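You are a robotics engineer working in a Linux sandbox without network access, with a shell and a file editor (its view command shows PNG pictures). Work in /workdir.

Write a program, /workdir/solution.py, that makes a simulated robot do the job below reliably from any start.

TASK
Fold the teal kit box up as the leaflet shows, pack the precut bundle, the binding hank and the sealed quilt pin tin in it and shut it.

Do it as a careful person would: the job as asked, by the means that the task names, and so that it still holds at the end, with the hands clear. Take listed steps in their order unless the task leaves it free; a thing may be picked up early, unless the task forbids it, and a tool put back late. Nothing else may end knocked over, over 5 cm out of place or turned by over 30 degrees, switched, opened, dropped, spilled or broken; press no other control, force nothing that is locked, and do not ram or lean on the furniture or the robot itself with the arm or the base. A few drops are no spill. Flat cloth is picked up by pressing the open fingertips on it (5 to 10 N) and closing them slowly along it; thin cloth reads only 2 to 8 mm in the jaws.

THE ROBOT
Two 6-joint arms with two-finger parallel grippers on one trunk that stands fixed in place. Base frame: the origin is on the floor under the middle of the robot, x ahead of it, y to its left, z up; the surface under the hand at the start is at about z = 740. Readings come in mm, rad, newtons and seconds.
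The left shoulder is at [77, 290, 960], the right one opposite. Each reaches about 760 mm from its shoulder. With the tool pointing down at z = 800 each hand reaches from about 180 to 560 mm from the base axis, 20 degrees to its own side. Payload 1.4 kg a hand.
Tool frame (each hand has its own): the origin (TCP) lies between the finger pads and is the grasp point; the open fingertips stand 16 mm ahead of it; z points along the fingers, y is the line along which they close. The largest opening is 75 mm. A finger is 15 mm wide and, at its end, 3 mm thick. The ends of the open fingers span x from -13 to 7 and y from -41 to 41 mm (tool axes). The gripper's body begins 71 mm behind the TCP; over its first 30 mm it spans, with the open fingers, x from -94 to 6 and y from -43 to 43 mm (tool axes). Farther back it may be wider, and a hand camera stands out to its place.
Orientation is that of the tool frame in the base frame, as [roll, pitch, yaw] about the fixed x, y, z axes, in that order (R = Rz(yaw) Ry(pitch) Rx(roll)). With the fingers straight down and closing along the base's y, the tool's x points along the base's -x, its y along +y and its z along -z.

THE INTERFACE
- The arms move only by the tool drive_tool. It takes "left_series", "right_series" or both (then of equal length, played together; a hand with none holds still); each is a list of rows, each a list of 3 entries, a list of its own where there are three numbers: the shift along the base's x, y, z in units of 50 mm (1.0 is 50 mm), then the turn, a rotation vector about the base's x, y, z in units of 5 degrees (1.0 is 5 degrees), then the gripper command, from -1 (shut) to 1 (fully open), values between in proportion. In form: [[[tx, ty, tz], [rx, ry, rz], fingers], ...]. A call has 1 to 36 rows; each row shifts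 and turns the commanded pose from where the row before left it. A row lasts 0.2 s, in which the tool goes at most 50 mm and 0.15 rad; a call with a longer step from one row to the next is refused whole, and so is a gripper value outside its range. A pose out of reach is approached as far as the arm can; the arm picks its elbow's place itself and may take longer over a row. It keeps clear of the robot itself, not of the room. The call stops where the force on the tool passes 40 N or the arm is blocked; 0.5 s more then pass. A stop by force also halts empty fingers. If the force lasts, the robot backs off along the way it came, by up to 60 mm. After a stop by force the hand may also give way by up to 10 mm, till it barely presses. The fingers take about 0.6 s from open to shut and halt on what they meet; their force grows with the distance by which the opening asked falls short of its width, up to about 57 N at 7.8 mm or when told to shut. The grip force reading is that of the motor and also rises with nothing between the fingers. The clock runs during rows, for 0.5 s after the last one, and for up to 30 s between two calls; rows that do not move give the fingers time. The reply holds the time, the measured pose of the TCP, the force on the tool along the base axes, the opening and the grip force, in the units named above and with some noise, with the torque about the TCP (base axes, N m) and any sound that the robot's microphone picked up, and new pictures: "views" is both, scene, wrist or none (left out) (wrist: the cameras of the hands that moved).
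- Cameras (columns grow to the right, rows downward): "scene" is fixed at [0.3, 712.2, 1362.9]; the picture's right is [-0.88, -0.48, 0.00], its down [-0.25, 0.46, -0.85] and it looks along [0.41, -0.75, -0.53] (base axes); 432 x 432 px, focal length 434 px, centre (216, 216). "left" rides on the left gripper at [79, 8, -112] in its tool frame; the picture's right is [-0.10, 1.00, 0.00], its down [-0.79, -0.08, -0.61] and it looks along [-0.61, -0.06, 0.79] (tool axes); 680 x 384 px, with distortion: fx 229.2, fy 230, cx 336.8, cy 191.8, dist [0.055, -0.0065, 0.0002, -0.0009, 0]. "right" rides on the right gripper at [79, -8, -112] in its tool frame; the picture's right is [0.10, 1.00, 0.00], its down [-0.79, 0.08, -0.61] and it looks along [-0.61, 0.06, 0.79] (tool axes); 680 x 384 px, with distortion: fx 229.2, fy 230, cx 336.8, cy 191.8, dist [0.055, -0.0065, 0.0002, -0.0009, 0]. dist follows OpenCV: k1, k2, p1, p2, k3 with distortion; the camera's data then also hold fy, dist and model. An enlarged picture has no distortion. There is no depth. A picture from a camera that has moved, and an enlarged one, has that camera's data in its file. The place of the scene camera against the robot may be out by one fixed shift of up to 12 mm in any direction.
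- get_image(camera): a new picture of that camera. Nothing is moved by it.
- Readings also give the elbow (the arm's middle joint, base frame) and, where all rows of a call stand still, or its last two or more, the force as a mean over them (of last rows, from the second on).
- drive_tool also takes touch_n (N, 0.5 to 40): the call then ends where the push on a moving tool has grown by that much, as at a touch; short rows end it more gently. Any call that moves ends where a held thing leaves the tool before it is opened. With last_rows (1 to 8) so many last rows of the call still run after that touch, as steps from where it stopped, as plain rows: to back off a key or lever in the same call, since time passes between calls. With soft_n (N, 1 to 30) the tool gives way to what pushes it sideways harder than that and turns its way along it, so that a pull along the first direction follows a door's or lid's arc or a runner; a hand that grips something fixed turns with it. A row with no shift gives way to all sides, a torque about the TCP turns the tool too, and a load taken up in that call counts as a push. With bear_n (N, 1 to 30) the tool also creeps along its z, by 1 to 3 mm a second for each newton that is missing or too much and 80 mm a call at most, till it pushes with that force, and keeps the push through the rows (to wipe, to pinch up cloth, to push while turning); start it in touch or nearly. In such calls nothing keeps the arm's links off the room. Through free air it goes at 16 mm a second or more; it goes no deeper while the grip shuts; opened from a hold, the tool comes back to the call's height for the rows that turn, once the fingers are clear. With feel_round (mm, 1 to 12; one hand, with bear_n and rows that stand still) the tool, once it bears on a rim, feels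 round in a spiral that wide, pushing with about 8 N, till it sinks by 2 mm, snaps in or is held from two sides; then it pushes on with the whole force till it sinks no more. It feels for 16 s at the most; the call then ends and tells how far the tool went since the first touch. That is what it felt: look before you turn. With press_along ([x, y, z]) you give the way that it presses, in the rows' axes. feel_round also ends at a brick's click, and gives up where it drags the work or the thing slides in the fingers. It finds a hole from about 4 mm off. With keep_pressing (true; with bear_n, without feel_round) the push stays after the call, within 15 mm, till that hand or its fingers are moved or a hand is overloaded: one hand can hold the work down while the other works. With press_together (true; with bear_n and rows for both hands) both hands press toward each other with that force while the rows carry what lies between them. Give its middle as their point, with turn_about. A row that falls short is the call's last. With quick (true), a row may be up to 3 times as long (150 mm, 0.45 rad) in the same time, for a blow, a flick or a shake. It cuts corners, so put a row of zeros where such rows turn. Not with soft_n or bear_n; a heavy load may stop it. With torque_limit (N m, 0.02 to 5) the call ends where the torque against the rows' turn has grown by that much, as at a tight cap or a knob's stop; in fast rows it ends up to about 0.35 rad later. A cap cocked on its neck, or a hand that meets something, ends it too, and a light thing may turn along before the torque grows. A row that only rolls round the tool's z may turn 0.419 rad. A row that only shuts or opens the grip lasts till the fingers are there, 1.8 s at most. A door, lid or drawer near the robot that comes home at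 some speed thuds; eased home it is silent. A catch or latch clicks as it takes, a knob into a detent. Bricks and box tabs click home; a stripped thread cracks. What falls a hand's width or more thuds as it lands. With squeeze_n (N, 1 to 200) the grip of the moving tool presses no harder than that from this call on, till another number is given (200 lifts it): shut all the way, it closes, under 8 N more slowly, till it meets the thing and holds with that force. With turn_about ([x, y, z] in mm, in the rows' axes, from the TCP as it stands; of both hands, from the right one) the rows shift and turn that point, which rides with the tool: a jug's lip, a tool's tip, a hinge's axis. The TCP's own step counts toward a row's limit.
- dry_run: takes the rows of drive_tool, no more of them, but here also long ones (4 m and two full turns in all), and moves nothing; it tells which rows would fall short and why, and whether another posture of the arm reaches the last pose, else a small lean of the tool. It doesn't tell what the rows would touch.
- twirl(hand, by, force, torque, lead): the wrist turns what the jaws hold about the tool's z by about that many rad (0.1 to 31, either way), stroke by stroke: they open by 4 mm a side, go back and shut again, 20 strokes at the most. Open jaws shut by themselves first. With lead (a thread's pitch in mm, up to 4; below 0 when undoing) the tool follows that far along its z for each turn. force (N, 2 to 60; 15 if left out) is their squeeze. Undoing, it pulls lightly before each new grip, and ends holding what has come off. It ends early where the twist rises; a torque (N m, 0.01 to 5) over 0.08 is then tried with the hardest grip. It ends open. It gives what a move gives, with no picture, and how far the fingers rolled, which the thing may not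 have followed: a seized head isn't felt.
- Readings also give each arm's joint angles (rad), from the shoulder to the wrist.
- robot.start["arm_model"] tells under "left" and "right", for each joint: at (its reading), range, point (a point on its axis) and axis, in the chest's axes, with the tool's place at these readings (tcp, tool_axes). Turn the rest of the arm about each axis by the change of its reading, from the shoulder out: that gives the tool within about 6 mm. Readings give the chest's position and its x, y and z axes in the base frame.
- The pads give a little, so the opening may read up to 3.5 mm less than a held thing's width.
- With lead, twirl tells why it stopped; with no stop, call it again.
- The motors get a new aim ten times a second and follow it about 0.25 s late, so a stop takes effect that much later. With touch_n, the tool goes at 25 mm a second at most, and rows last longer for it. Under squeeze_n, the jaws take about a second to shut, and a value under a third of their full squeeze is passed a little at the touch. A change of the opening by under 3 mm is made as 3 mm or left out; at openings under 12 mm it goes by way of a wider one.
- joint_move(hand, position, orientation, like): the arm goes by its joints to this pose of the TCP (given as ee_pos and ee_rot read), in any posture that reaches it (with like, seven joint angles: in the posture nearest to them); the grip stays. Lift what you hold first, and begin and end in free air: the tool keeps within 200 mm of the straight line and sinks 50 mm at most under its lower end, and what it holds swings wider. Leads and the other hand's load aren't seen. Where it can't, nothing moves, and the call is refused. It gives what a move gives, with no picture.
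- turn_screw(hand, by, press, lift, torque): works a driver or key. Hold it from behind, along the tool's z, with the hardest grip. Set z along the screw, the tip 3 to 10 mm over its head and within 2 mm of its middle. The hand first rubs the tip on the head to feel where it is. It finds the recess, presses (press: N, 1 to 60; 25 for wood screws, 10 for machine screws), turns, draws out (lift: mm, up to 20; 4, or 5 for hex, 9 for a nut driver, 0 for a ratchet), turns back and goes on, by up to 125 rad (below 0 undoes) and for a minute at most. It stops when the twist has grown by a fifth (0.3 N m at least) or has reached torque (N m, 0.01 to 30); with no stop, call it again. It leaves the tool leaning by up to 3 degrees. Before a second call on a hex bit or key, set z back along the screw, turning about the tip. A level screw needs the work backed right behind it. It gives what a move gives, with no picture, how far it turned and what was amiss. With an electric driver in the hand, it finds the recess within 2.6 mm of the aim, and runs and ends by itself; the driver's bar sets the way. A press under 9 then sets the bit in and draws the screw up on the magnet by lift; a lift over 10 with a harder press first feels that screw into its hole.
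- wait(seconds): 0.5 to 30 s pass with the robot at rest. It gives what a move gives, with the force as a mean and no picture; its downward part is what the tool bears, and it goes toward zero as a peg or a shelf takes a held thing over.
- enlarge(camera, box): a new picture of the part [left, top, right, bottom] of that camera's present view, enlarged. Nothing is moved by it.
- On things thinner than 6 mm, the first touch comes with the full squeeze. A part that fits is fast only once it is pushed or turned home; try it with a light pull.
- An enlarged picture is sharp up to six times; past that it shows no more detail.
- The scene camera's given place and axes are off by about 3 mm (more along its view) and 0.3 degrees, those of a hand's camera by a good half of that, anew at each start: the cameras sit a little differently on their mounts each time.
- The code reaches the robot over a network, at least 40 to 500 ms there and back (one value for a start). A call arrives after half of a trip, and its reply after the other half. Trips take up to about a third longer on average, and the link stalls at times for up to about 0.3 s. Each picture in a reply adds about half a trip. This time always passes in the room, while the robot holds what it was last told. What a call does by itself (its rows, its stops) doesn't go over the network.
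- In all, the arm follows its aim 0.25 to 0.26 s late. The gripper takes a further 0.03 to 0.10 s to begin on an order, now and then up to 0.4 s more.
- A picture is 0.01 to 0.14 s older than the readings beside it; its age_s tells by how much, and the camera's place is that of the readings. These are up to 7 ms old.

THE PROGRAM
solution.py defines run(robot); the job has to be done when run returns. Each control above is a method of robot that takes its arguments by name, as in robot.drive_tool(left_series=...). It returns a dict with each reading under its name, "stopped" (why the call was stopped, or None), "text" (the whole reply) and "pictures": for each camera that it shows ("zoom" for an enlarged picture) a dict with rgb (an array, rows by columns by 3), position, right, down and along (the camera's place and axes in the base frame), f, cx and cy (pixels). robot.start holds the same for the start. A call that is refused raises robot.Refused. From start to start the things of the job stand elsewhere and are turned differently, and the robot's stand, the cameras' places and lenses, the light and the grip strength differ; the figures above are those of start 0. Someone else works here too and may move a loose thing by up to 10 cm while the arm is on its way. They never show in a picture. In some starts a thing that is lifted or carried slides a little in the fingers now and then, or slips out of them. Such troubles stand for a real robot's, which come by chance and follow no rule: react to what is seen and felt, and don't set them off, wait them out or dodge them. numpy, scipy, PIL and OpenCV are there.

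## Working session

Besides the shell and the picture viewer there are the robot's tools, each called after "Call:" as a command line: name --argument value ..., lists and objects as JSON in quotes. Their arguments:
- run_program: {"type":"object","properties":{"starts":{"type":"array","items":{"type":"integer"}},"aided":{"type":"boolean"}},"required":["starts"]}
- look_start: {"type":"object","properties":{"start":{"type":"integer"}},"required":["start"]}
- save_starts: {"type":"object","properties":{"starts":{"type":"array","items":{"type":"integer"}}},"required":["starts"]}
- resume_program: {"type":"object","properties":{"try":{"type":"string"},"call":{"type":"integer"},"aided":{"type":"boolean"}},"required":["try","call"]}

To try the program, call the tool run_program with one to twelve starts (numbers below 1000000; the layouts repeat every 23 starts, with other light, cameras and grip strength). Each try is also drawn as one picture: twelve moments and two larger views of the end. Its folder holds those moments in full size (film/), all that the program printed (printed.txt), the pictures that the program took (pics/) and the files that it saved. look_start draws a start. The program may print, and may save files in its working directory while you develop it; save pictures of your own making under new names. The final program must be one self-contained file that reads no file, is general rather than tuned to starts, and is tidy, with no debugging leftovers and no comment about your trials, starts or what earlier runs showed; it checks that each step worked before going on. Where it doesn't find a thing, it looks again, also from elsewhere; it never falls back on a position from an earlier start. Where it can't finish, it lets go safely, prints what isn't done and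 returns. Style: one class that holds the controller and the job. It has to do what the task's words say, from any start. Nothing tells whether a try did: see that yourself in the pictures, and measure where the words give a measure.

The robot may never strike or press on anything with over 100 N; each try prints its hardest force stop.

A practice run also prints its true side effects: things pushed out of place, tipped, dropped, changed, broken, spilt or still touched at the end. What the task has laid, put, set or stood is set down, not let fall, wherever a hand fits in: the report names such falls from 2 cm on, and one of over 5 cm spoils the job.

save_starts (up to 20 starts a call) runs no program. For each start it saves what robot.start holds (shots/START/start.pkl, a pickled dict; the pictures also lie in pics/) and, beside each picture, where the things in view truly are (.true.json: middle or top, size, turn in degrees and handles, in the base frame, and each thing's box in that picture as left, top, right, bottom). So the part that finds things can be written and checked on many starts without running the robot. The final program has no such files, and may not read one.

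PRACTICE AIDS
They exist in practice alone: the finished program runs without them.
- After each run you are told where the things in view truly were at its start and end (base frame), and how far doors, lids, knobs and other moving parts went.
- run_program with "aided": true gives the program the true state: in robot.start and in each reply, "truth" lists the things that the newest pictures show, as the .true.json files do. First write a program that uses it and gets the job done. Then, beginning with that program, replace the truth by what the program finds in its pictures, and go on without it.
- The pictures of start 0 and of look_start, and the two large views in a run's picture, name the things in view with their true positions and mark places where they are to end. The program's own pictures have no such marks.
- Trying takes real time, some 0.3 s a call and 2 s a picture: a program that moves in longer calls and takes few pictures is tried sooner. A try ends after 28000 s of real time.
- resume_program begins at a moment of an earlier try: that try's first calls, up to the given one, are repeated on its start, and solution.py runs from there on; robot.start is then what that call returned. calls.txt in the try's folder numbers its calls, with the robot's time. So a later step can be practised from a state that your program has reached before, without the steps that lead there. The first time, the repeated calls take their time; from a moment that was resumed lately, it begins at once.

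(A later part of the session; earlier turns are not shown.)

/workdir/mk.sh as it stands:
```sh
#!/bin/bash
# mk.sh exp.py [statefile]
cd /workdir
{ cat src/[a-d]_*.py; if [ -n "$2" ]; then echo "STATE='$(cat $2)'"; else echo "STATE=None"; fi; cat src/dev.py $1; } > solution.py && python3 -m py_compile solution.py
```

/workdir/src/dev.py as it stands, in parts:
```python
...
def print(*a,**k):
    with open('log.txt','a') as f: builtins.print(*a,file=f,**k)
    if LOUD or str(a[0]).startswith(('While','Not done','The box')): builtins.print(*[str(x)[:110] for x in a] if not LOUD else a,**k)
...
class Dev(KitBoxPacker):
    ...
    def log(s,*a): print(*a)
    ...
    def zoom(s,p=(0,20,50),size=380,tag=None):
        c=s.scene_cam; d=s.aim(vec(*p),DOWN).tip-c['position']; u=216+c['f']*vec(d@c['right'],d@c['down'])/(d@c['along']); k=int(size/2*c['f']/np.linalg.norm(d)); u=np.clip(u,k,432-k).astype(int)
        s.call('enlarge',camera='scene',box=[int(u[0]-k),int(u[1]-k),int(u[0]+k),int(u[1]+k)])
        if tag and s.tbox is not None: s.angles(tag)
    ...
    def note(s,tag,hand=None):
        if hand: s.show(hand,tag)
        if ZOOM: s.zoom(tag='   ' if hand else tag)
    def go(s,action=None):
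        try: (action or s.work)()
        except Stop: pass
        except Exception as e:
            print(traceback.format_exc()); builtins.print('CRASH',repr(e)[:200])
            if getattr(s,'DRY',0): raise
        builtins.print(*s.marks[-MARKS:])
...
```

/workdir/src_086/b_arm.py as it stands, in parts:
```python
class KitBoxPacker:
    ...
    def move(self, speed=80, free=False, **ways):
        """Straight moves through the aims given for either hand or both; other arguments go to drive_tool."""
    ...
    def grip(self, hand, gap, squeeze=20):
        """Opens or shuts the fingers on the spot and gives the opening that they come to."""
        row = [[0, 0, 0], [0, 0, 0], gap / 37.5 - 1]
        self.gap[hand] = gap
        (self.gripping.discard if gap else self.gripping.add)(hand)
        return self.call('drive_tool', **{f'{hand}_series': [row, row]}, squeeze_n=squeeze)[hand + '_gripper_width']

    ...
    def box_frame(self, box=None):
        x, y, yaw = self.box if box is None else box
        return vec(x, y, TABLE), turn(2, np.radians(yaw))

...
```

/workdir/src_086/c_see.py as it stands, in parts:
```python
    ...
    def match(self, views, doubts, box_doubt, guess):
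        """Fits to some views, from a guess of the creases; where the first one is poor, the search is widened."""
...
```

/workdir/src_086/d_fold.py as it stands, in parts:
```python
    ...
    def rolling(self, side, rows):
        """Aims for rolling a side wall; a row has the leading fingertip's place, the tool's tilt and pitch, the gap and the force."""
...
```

```bash
cd /workdir && for s in 5 6; do echo "## $s"; awk '/===== roll the right/{f=1} /===== fold the left back/{f=0} f' runs/086_start$s/log.txt | grep -v moved | tr '\n' '~' | sed 's/~ *p\([0-9]\)/ p\1/g' | tr '~' '\n' | grep -v '^    \[' | cut -c1-200; done
```

```text
## 5
===== roll the right wall @345 t=671 p83
upright r p=[85. 63. 43.] err=[ 2.9 -0.2 -3.8] F=[-0.  -1.7 -0.1] w=0.0 p84 [453.   5. -90.] 4 front=90 back=87 lid=-11 rfe=91 rw=-12
free r p=[125.  82.  60.] err=[ 0.8  2.5 -1.3] F=[0. 0. 0.] w=0.0 p85 [453.   6. -90.]  front=86 back=81 rw=-1
down r p=[199.   1.   5.] err=[-2.9 -1.6 -1. ] F=[-1.  0.  0.] w=0.0 p86 [456.   8. -89.]  lbe=-33 ro=11 rt=6 ri=5
up r p=[125.   0.  71.] err=[ 1.5 -0.1 -2.7] F=[-0.6  0.   0. ] w=72.0 p87 [456.   8. -89.]  front=90 ro=87
low r p=[83. 18. 22.] err=[-4.4  0.1  0.2] F=[-0.5  0.  -0.5] w=29.9 p88 [456.   8. -89.]  rbe=93 ro=90 rt=71 ri=88
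pinch r p=[93. 19. 24.] err=[-0.1  1.4  0.5] F=[0.  0.  2.5] w=8.6 p89 [456.   8. -89.] 1 back=83 rfe=90 rbe=90 ri=111
width 8.6 8.6 33.4
press [-3.1, -1.4, 12.9] r p=[92. 18. 20.] err=[-2.2 -0.5  2.8] F=[-0.   1.8 -6. ] w=8.6 p90 [456.   8. -89.]  
press [-11.2, -2.2, 22.2] r p=[92. 16. 17.] err=[-2.2 -1.7  4.9] F=[ -0.    3.6 -12. ] w=8.6 p91 [456.   8. -89.]  
press [-13.3, -3.2, 28.2] r p=[93. 14. 13.] err=[-1.6 -3.6  4.1] F=[  0.    5.4 -18. ] w=8.6 p92 [456.   8. -89.]  
press [-17.0, -4.0, 31.2] r p=[93. 15. 11.] err=[-1.2 -3.4  7.1] F=[ -0.    7.2 -24. ] w=8.6 p93 [456.   8. -89.]  
press [-1.4, 2.5, 6.8] r p=[87. 28. 23.] err=[-7.5 -0.8  2.6] F=[ 0.   0.3 -1. ] w=29.5 p94 [456.   8. -89.]  ro=88 rt=62 ri=97
press [-5.1, 1.8, 16.7] r p=[84. 28. 20.] err=[-10.1  -0.9   5.1] F=[ 0.   2.7 -9. ] w=29.5 p95 [456.   8. -89.]  rt=81 ri=77
press [-11.1, -0.4, 25.9] r p=[84. 27. 17.] err=[-10.6  -1.8   9.1] F=[  0.    5.4 -18. ] w=29.5 p96 [456.   8. -89.]  rt=87 ri=70
  seen 99/127 118/139 [1.8 1.6 0.4 1.4 6.3 6.5 3.2] []
look p97 [458.7   3.3 -89.9] [ 2.7 -3.7  0.1] back=88/82 lid=-16/-11 tuck=7/0 rw=-10/-1 ro=92/52 rt=111/47 ri=127/65
## 6
===== roll the right wall @365 t=724 p87
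upright r p=[83. 60. 44.] err=[-0.7 -3.4 -3.4] F=[-0.  -1.5 -0. ] w=0.0 p88 [454.   7. -90.] 3 front=89 back=92 rfe=86
free r p=[123.  77.  60.] err=[ 0.7  0.1 -4.2] F=[0. 0. 0.] w=0.0 p89 [454.   7. -90.]  front=86
down r p=[198.   2.   6.] err=[-3.9 -0.9 -0.5] F=[-1. -0.  0.] w=0.0 p90 [450.  11. -89.]  front=87 back=90 lbe=-30 ro=8 rt=4 ri=4
up r p=[125.   1.  72.] err=[ 2.3  1.8 -0.2] F=[-0.4 -0.   0. ] w=71.8 p91 [450.  11. -89.]  front=92 rfe=89 ro=84
low r p=[82. 17. 22.] err=[-5.2 -0.8  0.7] F=[-0.5 -0.  -0.5] w=30.7 p92 [451.  11. -89.]  ro=88 rt=76 ri=84
pinch r p=[89. 19. 25.] err=[-3.6  0.9  0.8] F=[0.  0.  2.5] w=8.8 p93 [451.  11. -89.]  rt=69 ri=111
width 8.8 8.8 32.9
press [-5.8, -3.6, 13.5] r p=[91. 18. 21.] err=[-3.8 -0.3  4.5] F=[ 0.   1.8 -6. ] w=8.6 p94 [451.  11. -89.]  
press [-7.9, -0.1, 20.4] r p=[90. 17. 19.] err=[-4.6 -1.4  6.8] F=[  0.    3.6 -12. ] w=8.6 p95 [451.  11. -89.]  
press [-13.8, -2.1, 28.6] r p=[91. 15. 14.] err=[-3.1 -3.4  5.5] F=[  0.    5.4 -18. ] w=8.6 p96 [451.  11. -89.]  
press [-12.4, -2.3, 28.5] r p=[91. 18. 14.] err=[-3.9  0.5  9.8] F=[  0.    7.2 -24. ] w=8.6 p97 [453.  12. -88.]  
press [-1.8, 0.9, 7.1] r p=[87. 29. 23.] err=[-7.7 -0.1  2.6] F=[-0.   0.3 -1. ] w=29.8 p98 [453.  12. -88.]  rt=64 ri=100
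press [-4.6, 0.2, 15.7] r p=[86. 29. 20.] err=[-8.2 -0.3  4.8] F=[ 0.   2.7 -9. ] w=29.6 p99 [453.  12. -88.]  rt=76 ri=88
press [-9.5, -0.7, 25.4] r p=[85. 29. 17.] err=[-9.9 -0.2  8.7] F=[  0.    5.4 -18. ] w=29.6 p100 [453.  12. -88.]  rt=90 ri=72
  seen 124/174 123/191 [1.8 1.8 0.4 3.2 6.3 6.4 2.3] []
  seen 283/418 181/321 [1.4 1.3 0.3 1.6 6.2 6.2 1.8] []
  seen 444/600 354/551 [1.1 1.  0.2 0.7 6.2 6.  0.8] []
look p103 [447.2  10.6 -90.4] [-1.8  1.6 -0.4] lid=-9/-9 ro=103/51 rt=119/48 ri=132/66
```

```bash
cd /workdir && cat > tmp/sides.py <<'E'
import re,glob,sys
for f in sorted(sum([glob.glob(f'runs/{r}_start*/log.txt') for r in sys.argv[1:]],[])):
    t=open(f).read()
    for blk in re.split(r'===== ',t):
        if not blk.startswith('roll the'): continue
        L=blk.split('\n'); out=[]; st={}
        for i,l in enumerate(L):
            m=re.match(r'(low|pinch|press)(?: \[.*?\])? [lr] p=\[(.*?)\].*w=([\d.]+)',l)
            if 'click' in l: out.append('C'*l.count('click'))
            elif '>>' in l: out.append('!')
            for k,v in re.findall(r'\b(back|front|[lr]t|[lr]i|[lr]o)=(-?\d+)(?![\d/])',l): st[k]=v
            if m:
                for k,v in re.findall(r'\b(back|front|[lr]t|[lr]i|[lr]o)=(-?\d+)(?![\d/])',L[i+1]): st[k]=v
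                p=[round(float(x)) for x in m[2].split()]; s=blk[9]
                out.append(f"{m[1][:2]}({abs(p[0])},{p[1]},{p[2]}){st.get(s+'t')}" if m[1]!='low' else f"lo {st.get(s+'t')}/{st.get(s+'i')}")
        print(f[5:-8],blk[9],' '.join(out).replace('pr(','('))
E
python3 tmp/sides.py 080 086
```

```text
080_start0 r lo 88/68 pi(93,18,24)78 (93,18,23)78 (94,16,20)78 CC (96,15,16)80 (93,13,12)82 (93,12,10)90
080_start0 l lo 99/59 pi(95,18,22)71 (95,17,19)71 (94,16,17)71 (96,13,11)72 (94,18,11)75 CC (93,17,11)83
080_start13 r lo 94/61 pi(86,18,25)70 (89,17,22)70 (87,16,21)71 CC (88,14,15)81 (92,11,9)81 (90,9,6)89
080_start13 l lo 99/58 pi(92,19,25)70 (92,16,22)70 (91,16,20)72 (92,14,14)80 (92,15,12)80 (89,16,13)84 (89,14,10)88
080_start14 r lo 72/84 pi(89,18,24)70 (91,19,21)70 (89,17,20)70 (90,17,15)70 (90,20,11)72 (88,18,11)75 CC (86,17,8)81
080_start14 l lo 93/67 pi(93,21,27)70 (94,19,23)70 (93,17,21)70 (94,16,15)80 (94,16,13)80 (92,14,12)82 (91,12,8)90
080_start17 r lo 90/67 pi(90,18,23)70 (89,16,19)70 (89,15,16)70 (90,14,13)70 (90,13,11)72 (86,9,9)79 (86,8,6)79
080_start17 l lo 98/59 pi(91,17,24)74 (92,17,22)74 (91,16,21)74 CC (93,14,14)80 (95,10,9)80 (95,8,7)80
080_start9 r lo 87/68 pi(90,20,26)69 (91,19,24)69 (91,19,23)71 (93,16,16)80 (91,21,16)80 (91,18,12)80 (90,16,9)88
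080_start9 l lo 99/56 pi(92,20,27)70 (93,18,23)76 (92,17,21)76 CC (94,14,14)81 (93,13,13)84 (92,11,9)90
086_start1 r lo 99/56 pi(91,19,24)70 (93,17,20)71 (91,16,19)71 CC (92,15,14)80 (93,27,20)80 (91,26,17)86 (90,26,15)90
086_start1 l lo 99/56 pi(88,17,24)70 (91,16,21)76 (89,15,19)76 CC (90,14,16)81 (92,27,19)81 (91,28,17)89 (91,27,16)89
086_start10 r lo 97/62 pi(94,18,23)70 (93,16,20)70 (93,15,17)70 (94,13,13)70 (94,13,12)73 CC (93,28,20)80
086_start10 l lo 99/57 pi(94,20,24)70 (95,18,21)70 (95,18,20)70 (96,16,14)75 CC (95,16,13)80 (93,27,21)80 (91,26,17)90 (91,26,17)90
086_start12 r lo 99/58 pi(89,18,24)70 (89,16,21)75 (88,15,19)75 CC (89,13,14)80 (90,28,22)80 (89,27,18)89 (88,27,17)89
086_start12 l lo 99/60 pi(94,18,24)75 (94,16,20)75 (93,15,18)75 (94,13,13)76 (93,18,12)79 CC (93,27,21)81 (90,26,18)90 (90,26,16)90
086_start16 r lo 99/58 pi(90,19,24)70 (92,18,21)71 (91,17,19)71 (92,15,13)80 (91,18,12)80 (89,28,21)80 (87,27,19)89 (86,27,17)89
086_start16 l lo 99/56 pi(92,19,25)70 (93,16,20)74 (92,15,17)74 CC (92,14,15)81 (96,27,19)81 (94,26,16)84 (93,26,13)90
086_start3 r lo 98/58 pi(90,18,25)69 (89,16,21)71 (89,15,19)71 CC (90,13,13)81 (93,28,19)81 (90,27,16)86 (89,26,13)89
086_start3 l lo 99/58 pi(90,18,24)69 (92,17,21)72 (91,15,18)72 CC (92,14,14)80 (92,28,22)80 (90,28,19)89 (89,27,17)89
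086_start4 r lo 78/78 pi(91,19,24)70 (92,19,23)70 (93,18,22)70 (95,17,17)72 (93,22,16)74 (93,28,21)74 CC (91,28,20)81
086_start4 l lo 99/57 pi(89,18,24)70 (91,18,21)71 (89,16,19)71 CC (89,15,15)80 (91,27,20)80 (90,27,17)89 (89,27,15)89
086_start5 r lo 71/88 pi(93,19,24)71 (92,18,20)71 (92,16,17)71 (93,14,13)71 (93,15,11)71 (87,28,23)62 (84,28,20)81 (84,27,17)87
086_start5 l lo 26/73 pi(77,51,69)38 ! ! (61,49,57)34 ! (59,49,46)25 ! (59,48,39)25 ! (60,49,35)25 (65,37,36)28 (67,36,29)28 (66,37,23)30
086_start6 r lo 76/84 pi(89,19,25)69 (91,18,21)69 (90,17,19)69 (91,15,14)69 (91,18,14)69 (87,29,23)64 (86,29,20)76 (85,29,17)90
086_start6 l lo 54/98 pi(88,20,29)54 (89,20,22)58 (88,20,12)60 (89,18,10)62 (88,19,10)64 (82,28,22)54 (80,27,18)74 (80,26,15)79
```

```bash
cd /workdir && for f in runs/08[06]_start*/log.txt; do x=$(grep -E '^width [0-9.]+ [0-9.]+ ' $f | sed 's/width //' | tr '\n' ';'); [ -n "$x" ] && echo "${f:5:-8} $x"; done; awk '/===== roll the right/{f=1} /^low/{f=0} f' runs/086_start5/log.txt | grep '^    \[' | cut -c1-120 | tail -7;  awk '/===== roll the right/{f=1} /^low/{f=0} f' runs/086_start3/log.txt | grep '^    \[' | cut -c1-120 | tail -7
```

```text
080_start0 9.0 9.0 26.8;8.8 8.8 35.6;
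080_start13 10.0 10.0 27.9;9.6 9.6 31.3;
080_start14 9.2 9.2 27.2;8.8 8.8 30.2;
080_start17 8.8 8.8 33.5;8.8 8.8 30.3;
080_start9 9.6 9.6 28.0;10.0 9.6 26.5;
086_start1 9.8 9.8 27.9;10.1 10.1 27.7;
086_start10 8.8 8.8 36.1;8.8 8.8 30.9;
086_start12 9.9 9.9 28.3;9.0 9.0 30.3;
086_start16 9.8 9.8 29.6;9.8 9.8 25.9;
086_start3 9.6 9.1 23.9;9.6 9.1 24.2;
086_start4 8.8 8.8 31.6;9.6 9.0 27.6;
086_start5 8.6 8.6 33.4;0.0 0.0 43.1;
086_start6 8.8 8.8 32.9;9.5 10.0 9.6;
    [147.   3.  73.] e [-1.7 -2.6  1.4] F1.5+-0.9 [-2. -4. -1.] [-47. -61.  30.]
    [125.   3.  75.] e [-1.3 -4.7 -4.5] F1.8+-1.2 [-2. -2. -1.] [-47. -61.  30.]
    [112.   3.  76.] e [-4.  -5.8 -2.3] F2.5+0.0 [0. 0. 0.] [-45. -59.  31.]
    [100.   3.  73.] e [-1.4  1.9  1.8] F2.8+-1.1 [-0.  2.  2.] [-45. -59.  31.]
    [89.  3. 66.] e [-1.8  1.7  0.3] F3.5+-1.2 [0. 0. 1.] [-45. -59.  30.]
    [78.  6. 58.] e [-1.2  2.7  6.5] F3.4+-1.5 [ 1. -2. -0.] [-45. -59.  30.]
    [76. 10. 47.] e [-1.5  2.   0.9] F3.6+-0.5 [ 2.  0. -0.] [-45. -59.  30.]
    [147.   3.  73.] e [-3.  -2.2  1.2] F1.5+-0.8 [-2. -3. -1.] [-47. -64.  28.]
    [125.   3.  75.] e [-3.2 -3.3  1. ] F1.8+-1.4 [-2. -3. -1.] [-47. -64.  28.]
    [112.   3.  76.] e [-7.6 -7.3  0.1] F2.5+0.0 [0. 0. 0.] [-47. -62.  28.]
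    [100.   3.  73.] e [-0.5 -2.8 -1.4] F2.8+-1.9 [-0.  1.  1.] [-47. -62.  27.]
    [89.  3. 66.] e [-0.3 -2.5 -1.8] F3.5+-2.2 [-0.  2.  1.] [-47. -62.  27.]
    [78.  6. 58.] e [-3.5  1.2  5.6] F3.4+-2.6 [-1.  3.  2.] [-47. -62.  27.]
    [76. 10. 47.] e [-3.9  3.6  4. ] F3.6+-2.0 [1. 4. 1.] [-47. -62.  28.]
```

```bash
cd /workdir && cat > src/e5.py <<'E'
class X(Dev):
    def press_side(s,side):
        def g(gap,sq,tag=''):
            w=s.grip(side,gap,sq); builtins.print('grip',round(gap,1),sq,'->',w,s.reading[side+'_grip_force'],round(s.reading['clock'],1)); s.zoom(tag='   '); return w
        w=s.reading[side+'_gripper_width']
        g(0.5,6); g(0.0,30); g(w-3,6); w=g(0.0,30); g(w-1,200); w=g(0.0,30); g(w-0.3,6)
        for force in (6,12,18,24):
            aim, = s.rolling(side, [(-94.5, 18, 21 - 0.7 * force, 0, 48, 0, 0, 0)])
            with suppress(Setback): s.move(20, **{side: aim._replace(gap=s.gap[side], force=force * s.box_frame()[1] @ (0, 0.3, -1))})
            s.note('press %s %s' % (s.reading[side + '_contact_force'],s.reading[side+'_grip_force']), side)
        raise Stop
def run(robot):
    X(robot).go()
E
./mk.sh src/e5.py runs/086_start5/state_345.txt
```

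```text
(no output)
```

Call:
resume_program --try "086_start5" --call 345 --aided true

```text
start 5: the program ran to its end; ended at 743 s after 65 calls; force stops 0; side effects: kit box front is still touched; kit box right side is still touched; kit box right inner is still touched; picture: runs/087_start5/film.png
truly, at the start (base frame, mm): teal kit box middle [494.0, -114.0, 741.0], turned 47.0 degrees; precut bundle middle [437.0, -497.0, 749.0], turned -69.0 degrees; teal kit box inside top [491.0, -111.0, 743.0], turned 47.0 degrees; binding hank middle [392.0, 183.0, 748.0], turned -110.0 degrees; sealed quilt pin tin middle [553.0, -367.0, 748.0], turned 127.0 degrees; teal kit box left lid wing middle [291.0, -75.0, 741.0], turned to 0.0 degrees (shut 90.0, open 0.0); teal kit box tuck flap middle [305.0, 60.0, 741.0], turned to -0.0 degrees (shut 90.0, open 0.0); teal kit box lid middle [366.0, 4.0, 741.0], turned to -0.0 degrees (shut 90.0, open 0.0); teal kit box left back ear middle [348.0, -144.0, 741.0], turned to 0.0 degrees (shut 90.0, open 0.0); teal kit box back wall middle [429.0, -54.0, 741.0], turned to -0.0 degrees (shut 90.0, open 0.0); teal kit box right lid wing middle [438.0, 85.0, 741.0], turned to 0.0 degrees (shut 90.0, open 0.0); teal kit box left outer wall middle [407.0, -208.0, 741.0], turned to -0.0 degrees (shut 90.0, open 0.0); teal kit box left wall top middle [385.0, -232.0, 741.0], turned to 0.0 degrees (shut 90.0, open 0.0); teal kit box left inner wall middle [364.0, -255.0, 741.0], turned to 0.0 degrees (shut 90.0, open 0.0); teal kit box right back ear middle [512.0, 34.0, 741.0], turned to 0.0 degrees (shut 90.0, open 0.0); folded t-shirt middle [430.0, -695.0, 771.0], turned -89.0 degrees
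truly, at the end (base frame, mm): teal kit box middle [457.0, 8.0, 741.0], turned -89.0 degrees; precut bundle middle [437.0, -497.0, 749.0], turned -69.0 degrees; teal kit box inside top [461.0, 8.0, 743.0], turned -89.0 degrees; binding hank middle [355.0, 330.0, 748.0], turned -84.0 degrees; sealed quilt pin tin middle [553.0, -367.0, 748.0], turned 127.0 degrees; teal kit box right outer wall middle [459.0, -90.0, 771.0], turned to 90.3 degrees (shut 90.0, open 0.0); teal kit box right inner wall middle [459.0, -84.0, 773.0], turned to 110.2 degrees (shut 90.0, open 0.0); teal kit box right wall top middle [459.0, -87.0, 801.0], turned to 69.8 degrees (shut 90.0, open 0.0); teal kit box right back ear middle [496.0, -86.0, 772.0], turned to 89.9 degrees (shut 90.0, open 0.0); teal kit box right front ear middle [426.0, -88.0, 769.0], turned to 89.8 degrees (shut 90.0, open 0.0); teal kit box front wall middle [398.0, 7.0, 770.0], turned to 90.3 degrees (shut 90.0, open 0.0); teal kit box left front ear middle [389.0, 127.0, 769.0], turned to -15.7 degrees (shut 90.0, open 0.0); teal kit box left outer wall middle [454.0, 136.0, 742.0], turned to 0.8 degrees (shut 90.0, open 0.0); teal kit box back wall middle [520.0, 9.0, 770.0], turned to 83.0 degrees (shut 90.0, open 0.0); teal kit box right lid wing middle [543.0, -98.0, 855.0], turned to -1.5 degrees (shut 90.0, open 0.0); teal kit box left wall top middle [454.0, 168.0, 742.0], turned to 0.4 degrees (shut 90.0, open 0.0)
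truly, parts that move: teal kit box left lid wing turns from 90 (shut) to 0 (open) degrees: 0 at the start, -0.6 to 6.5 on the way, -0.6 at the end; teal kit box tuck flap turns from 90 (shut) to 0 (open) degrees: -0 at the start, -9.8 to 0.1 on the way, 0.1 at the end; teal kit box lid turns from 90 (shut) to 0 (open) degrees: -0 at the start, -26 to 11.6 on the way, -10.7 at the end; teal kit box left back ear turns from 90 (shut) to 0 (open) degrees: 0 at the start, -76.8 to 4.7 on the way, -34 at the end; teal kit box back wall turns from 90 (shut) to 0 (open) degrees: -0 at the start, -1.2 to 160.7 on the way, 83 at the end; teal kit box right lid wing turns from 90 (shut) to 0 (open) degrees: 0 at the start, -9.9 to 0.1 on the way, -1.5 at the end; teal kit box left outer wall turns from 90 (shut) to 0 (open) degrees: -0 at the start, -1.6 to 2 on the way, 0.8 at the end; teal kit box left wall top turns from 90 (shut) to 0 (open) degrees: 0 at the start, 0 to 0.4 on the way, 0.4 at the end
grip 0.5 6 -> 8.6 32.1 729.4
grip 0.0 30 -> 8.6 31.9 730.8
grip 5.6 6 -> 8.6 32.3 732.1
grip 0.0 30 -> 8.6 32.4 733.5
grip 7.6 200 -> 8.6 32.1 734.8
grip 0.0 30 -> 8.6 32.4 736.1
grip 8.3 6 -> 8.6 32.1 737.5
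rrw@345
```

```bash
cd /workdir; awk '/^low/{f=1} f' runs/087_start5/log.txt | cut -c1-220; tail -32 runs/087_start5/calls.txt | cut -c1-220
```

```text
low r p=[84. 19. 22.] err=[-3.9  1.2  1. ] F=[-0.5  0.  -0.5] w=32.0
    p88 [456.   8. -89.]  rbe=93 ro=90 rt=68 ri=92
pinch r p=[92. 20. 25.] err=[-0.5  1.9  1.5] F=[0.  0.  2.5] w=8.6
    p89 [456.   8. -89.] 1 back=83 rfe=90 rbe=90 ri=111
width 8.6 8.6 32.3
    p90 [456.   8. -89.] 1 
    p91 [456.   8. -89.] 1 
    p92 [456.   8. -89.] 1 
    p93 [456.   8. -89.] 1 
    p94 [456.   8. -89.] 1 
    p95 [456.   8. -89.] 1 
    p96 [456.   8. -89.] 1 
press [-4.7, -2.3, 12.4] 32.2 r p=[93. 18. 21.] err=[-1.6 -0.1  4. ] F=[-0.   1.8 -6. ] w=8.6
    p97 [456.   8. -89.]  
press [-8.9, -1.3, 22.7] 31.1 r p=[93. 17. 19.] err=[-1.8 -1.4  6. ] F=[ -0.    3.6 -12. ] w=8.6
    p98 [456.   8. -89.]  
press [-14.1, -3.6, 29.0] 31.7 r p=[93. 15. 14.] err=[-1.3 -3.3  5.2] F=[  0.    5.4 -18. ] w=8.6
    p99 [456.   8. -89.]  
press [-14.7, -3.4, 29.4] 32.5 r p=[93. 17. 13.] err=[-1.7 -0.8  8.6] F=[ -0.    7.2 -24. ] w=8.6
    p100 [457.   8. -89.]  
379 718.8 s drive_tool
380 720.1 s drive_tool
381 721.3 s drive_tool
382 722.5 s drive_tool
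383 724.1 s drive_tool
384 724.2 s enlarge
385 726.0 s drive_tool
386 727.1 s drive_tool
387 727.2 s enlarge
388 728.4 s drive_tool
389 729.4 s drive_tool
390 729.5 s enlarge
391 730.8 s drive_tool
392 730.9 s enlarge
393 732.1 s drive_tool
394 732.2 s enlarge
395 733.5 s drive_tool
396 733.6 s enlarge
397 734.8 s drive_tool
398 734.9 s enlarge
399 736.1 s drive_tool
400 736.2 s enlarge
401 737.5 s drive_tool
402 737.6 s enlarge
403 739.2 s drive_tool
404 739.3 s enlarge
405 740.5 s drive_tool
406 740.7 s enlarge
407 741.9 s drive_tool
408 742.0 s enlarge
409 743.2 s drive_tool
410 743.4 s enlarge
```

```bash
cd /workdir; ls; wc src/*
```

```text
__pycache__
dry.py
lg.sh
lg2.sh
mk.sh
mont.py
pics
runs
shots
solution.py
src
src_079
src_080
src_081pre
src_084
src_086
start0
tmp
    185    1198    8396 src/a_head.py
    394    2750   22607 src/b_arm.py
    363    2710   22673 src/c_see.py
     60     457    3849 src/c_tell.py
    323    2144   18478 src/d_fold.py
    150     957    8402 src/d_shut.py
    257    1508   13459 src/d_work.py
     85     474    6410 src/dev.py
      2       3      36 src/e1.py
      7      34     447 src/e2.py
      4       6      88 src/e3.py
      4       6      70 src/e4.py
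     13      64     787 src/e5.py
    100     396    6010 src/geo.py
    105     424    6633 src/lib0.py
    145     565    9167 src/lib1.py
     35     116    2429 src/model0.py
      0       0       0 src/old
     41     132    1959 src/opt.py
   2273   13944  131900 total
```

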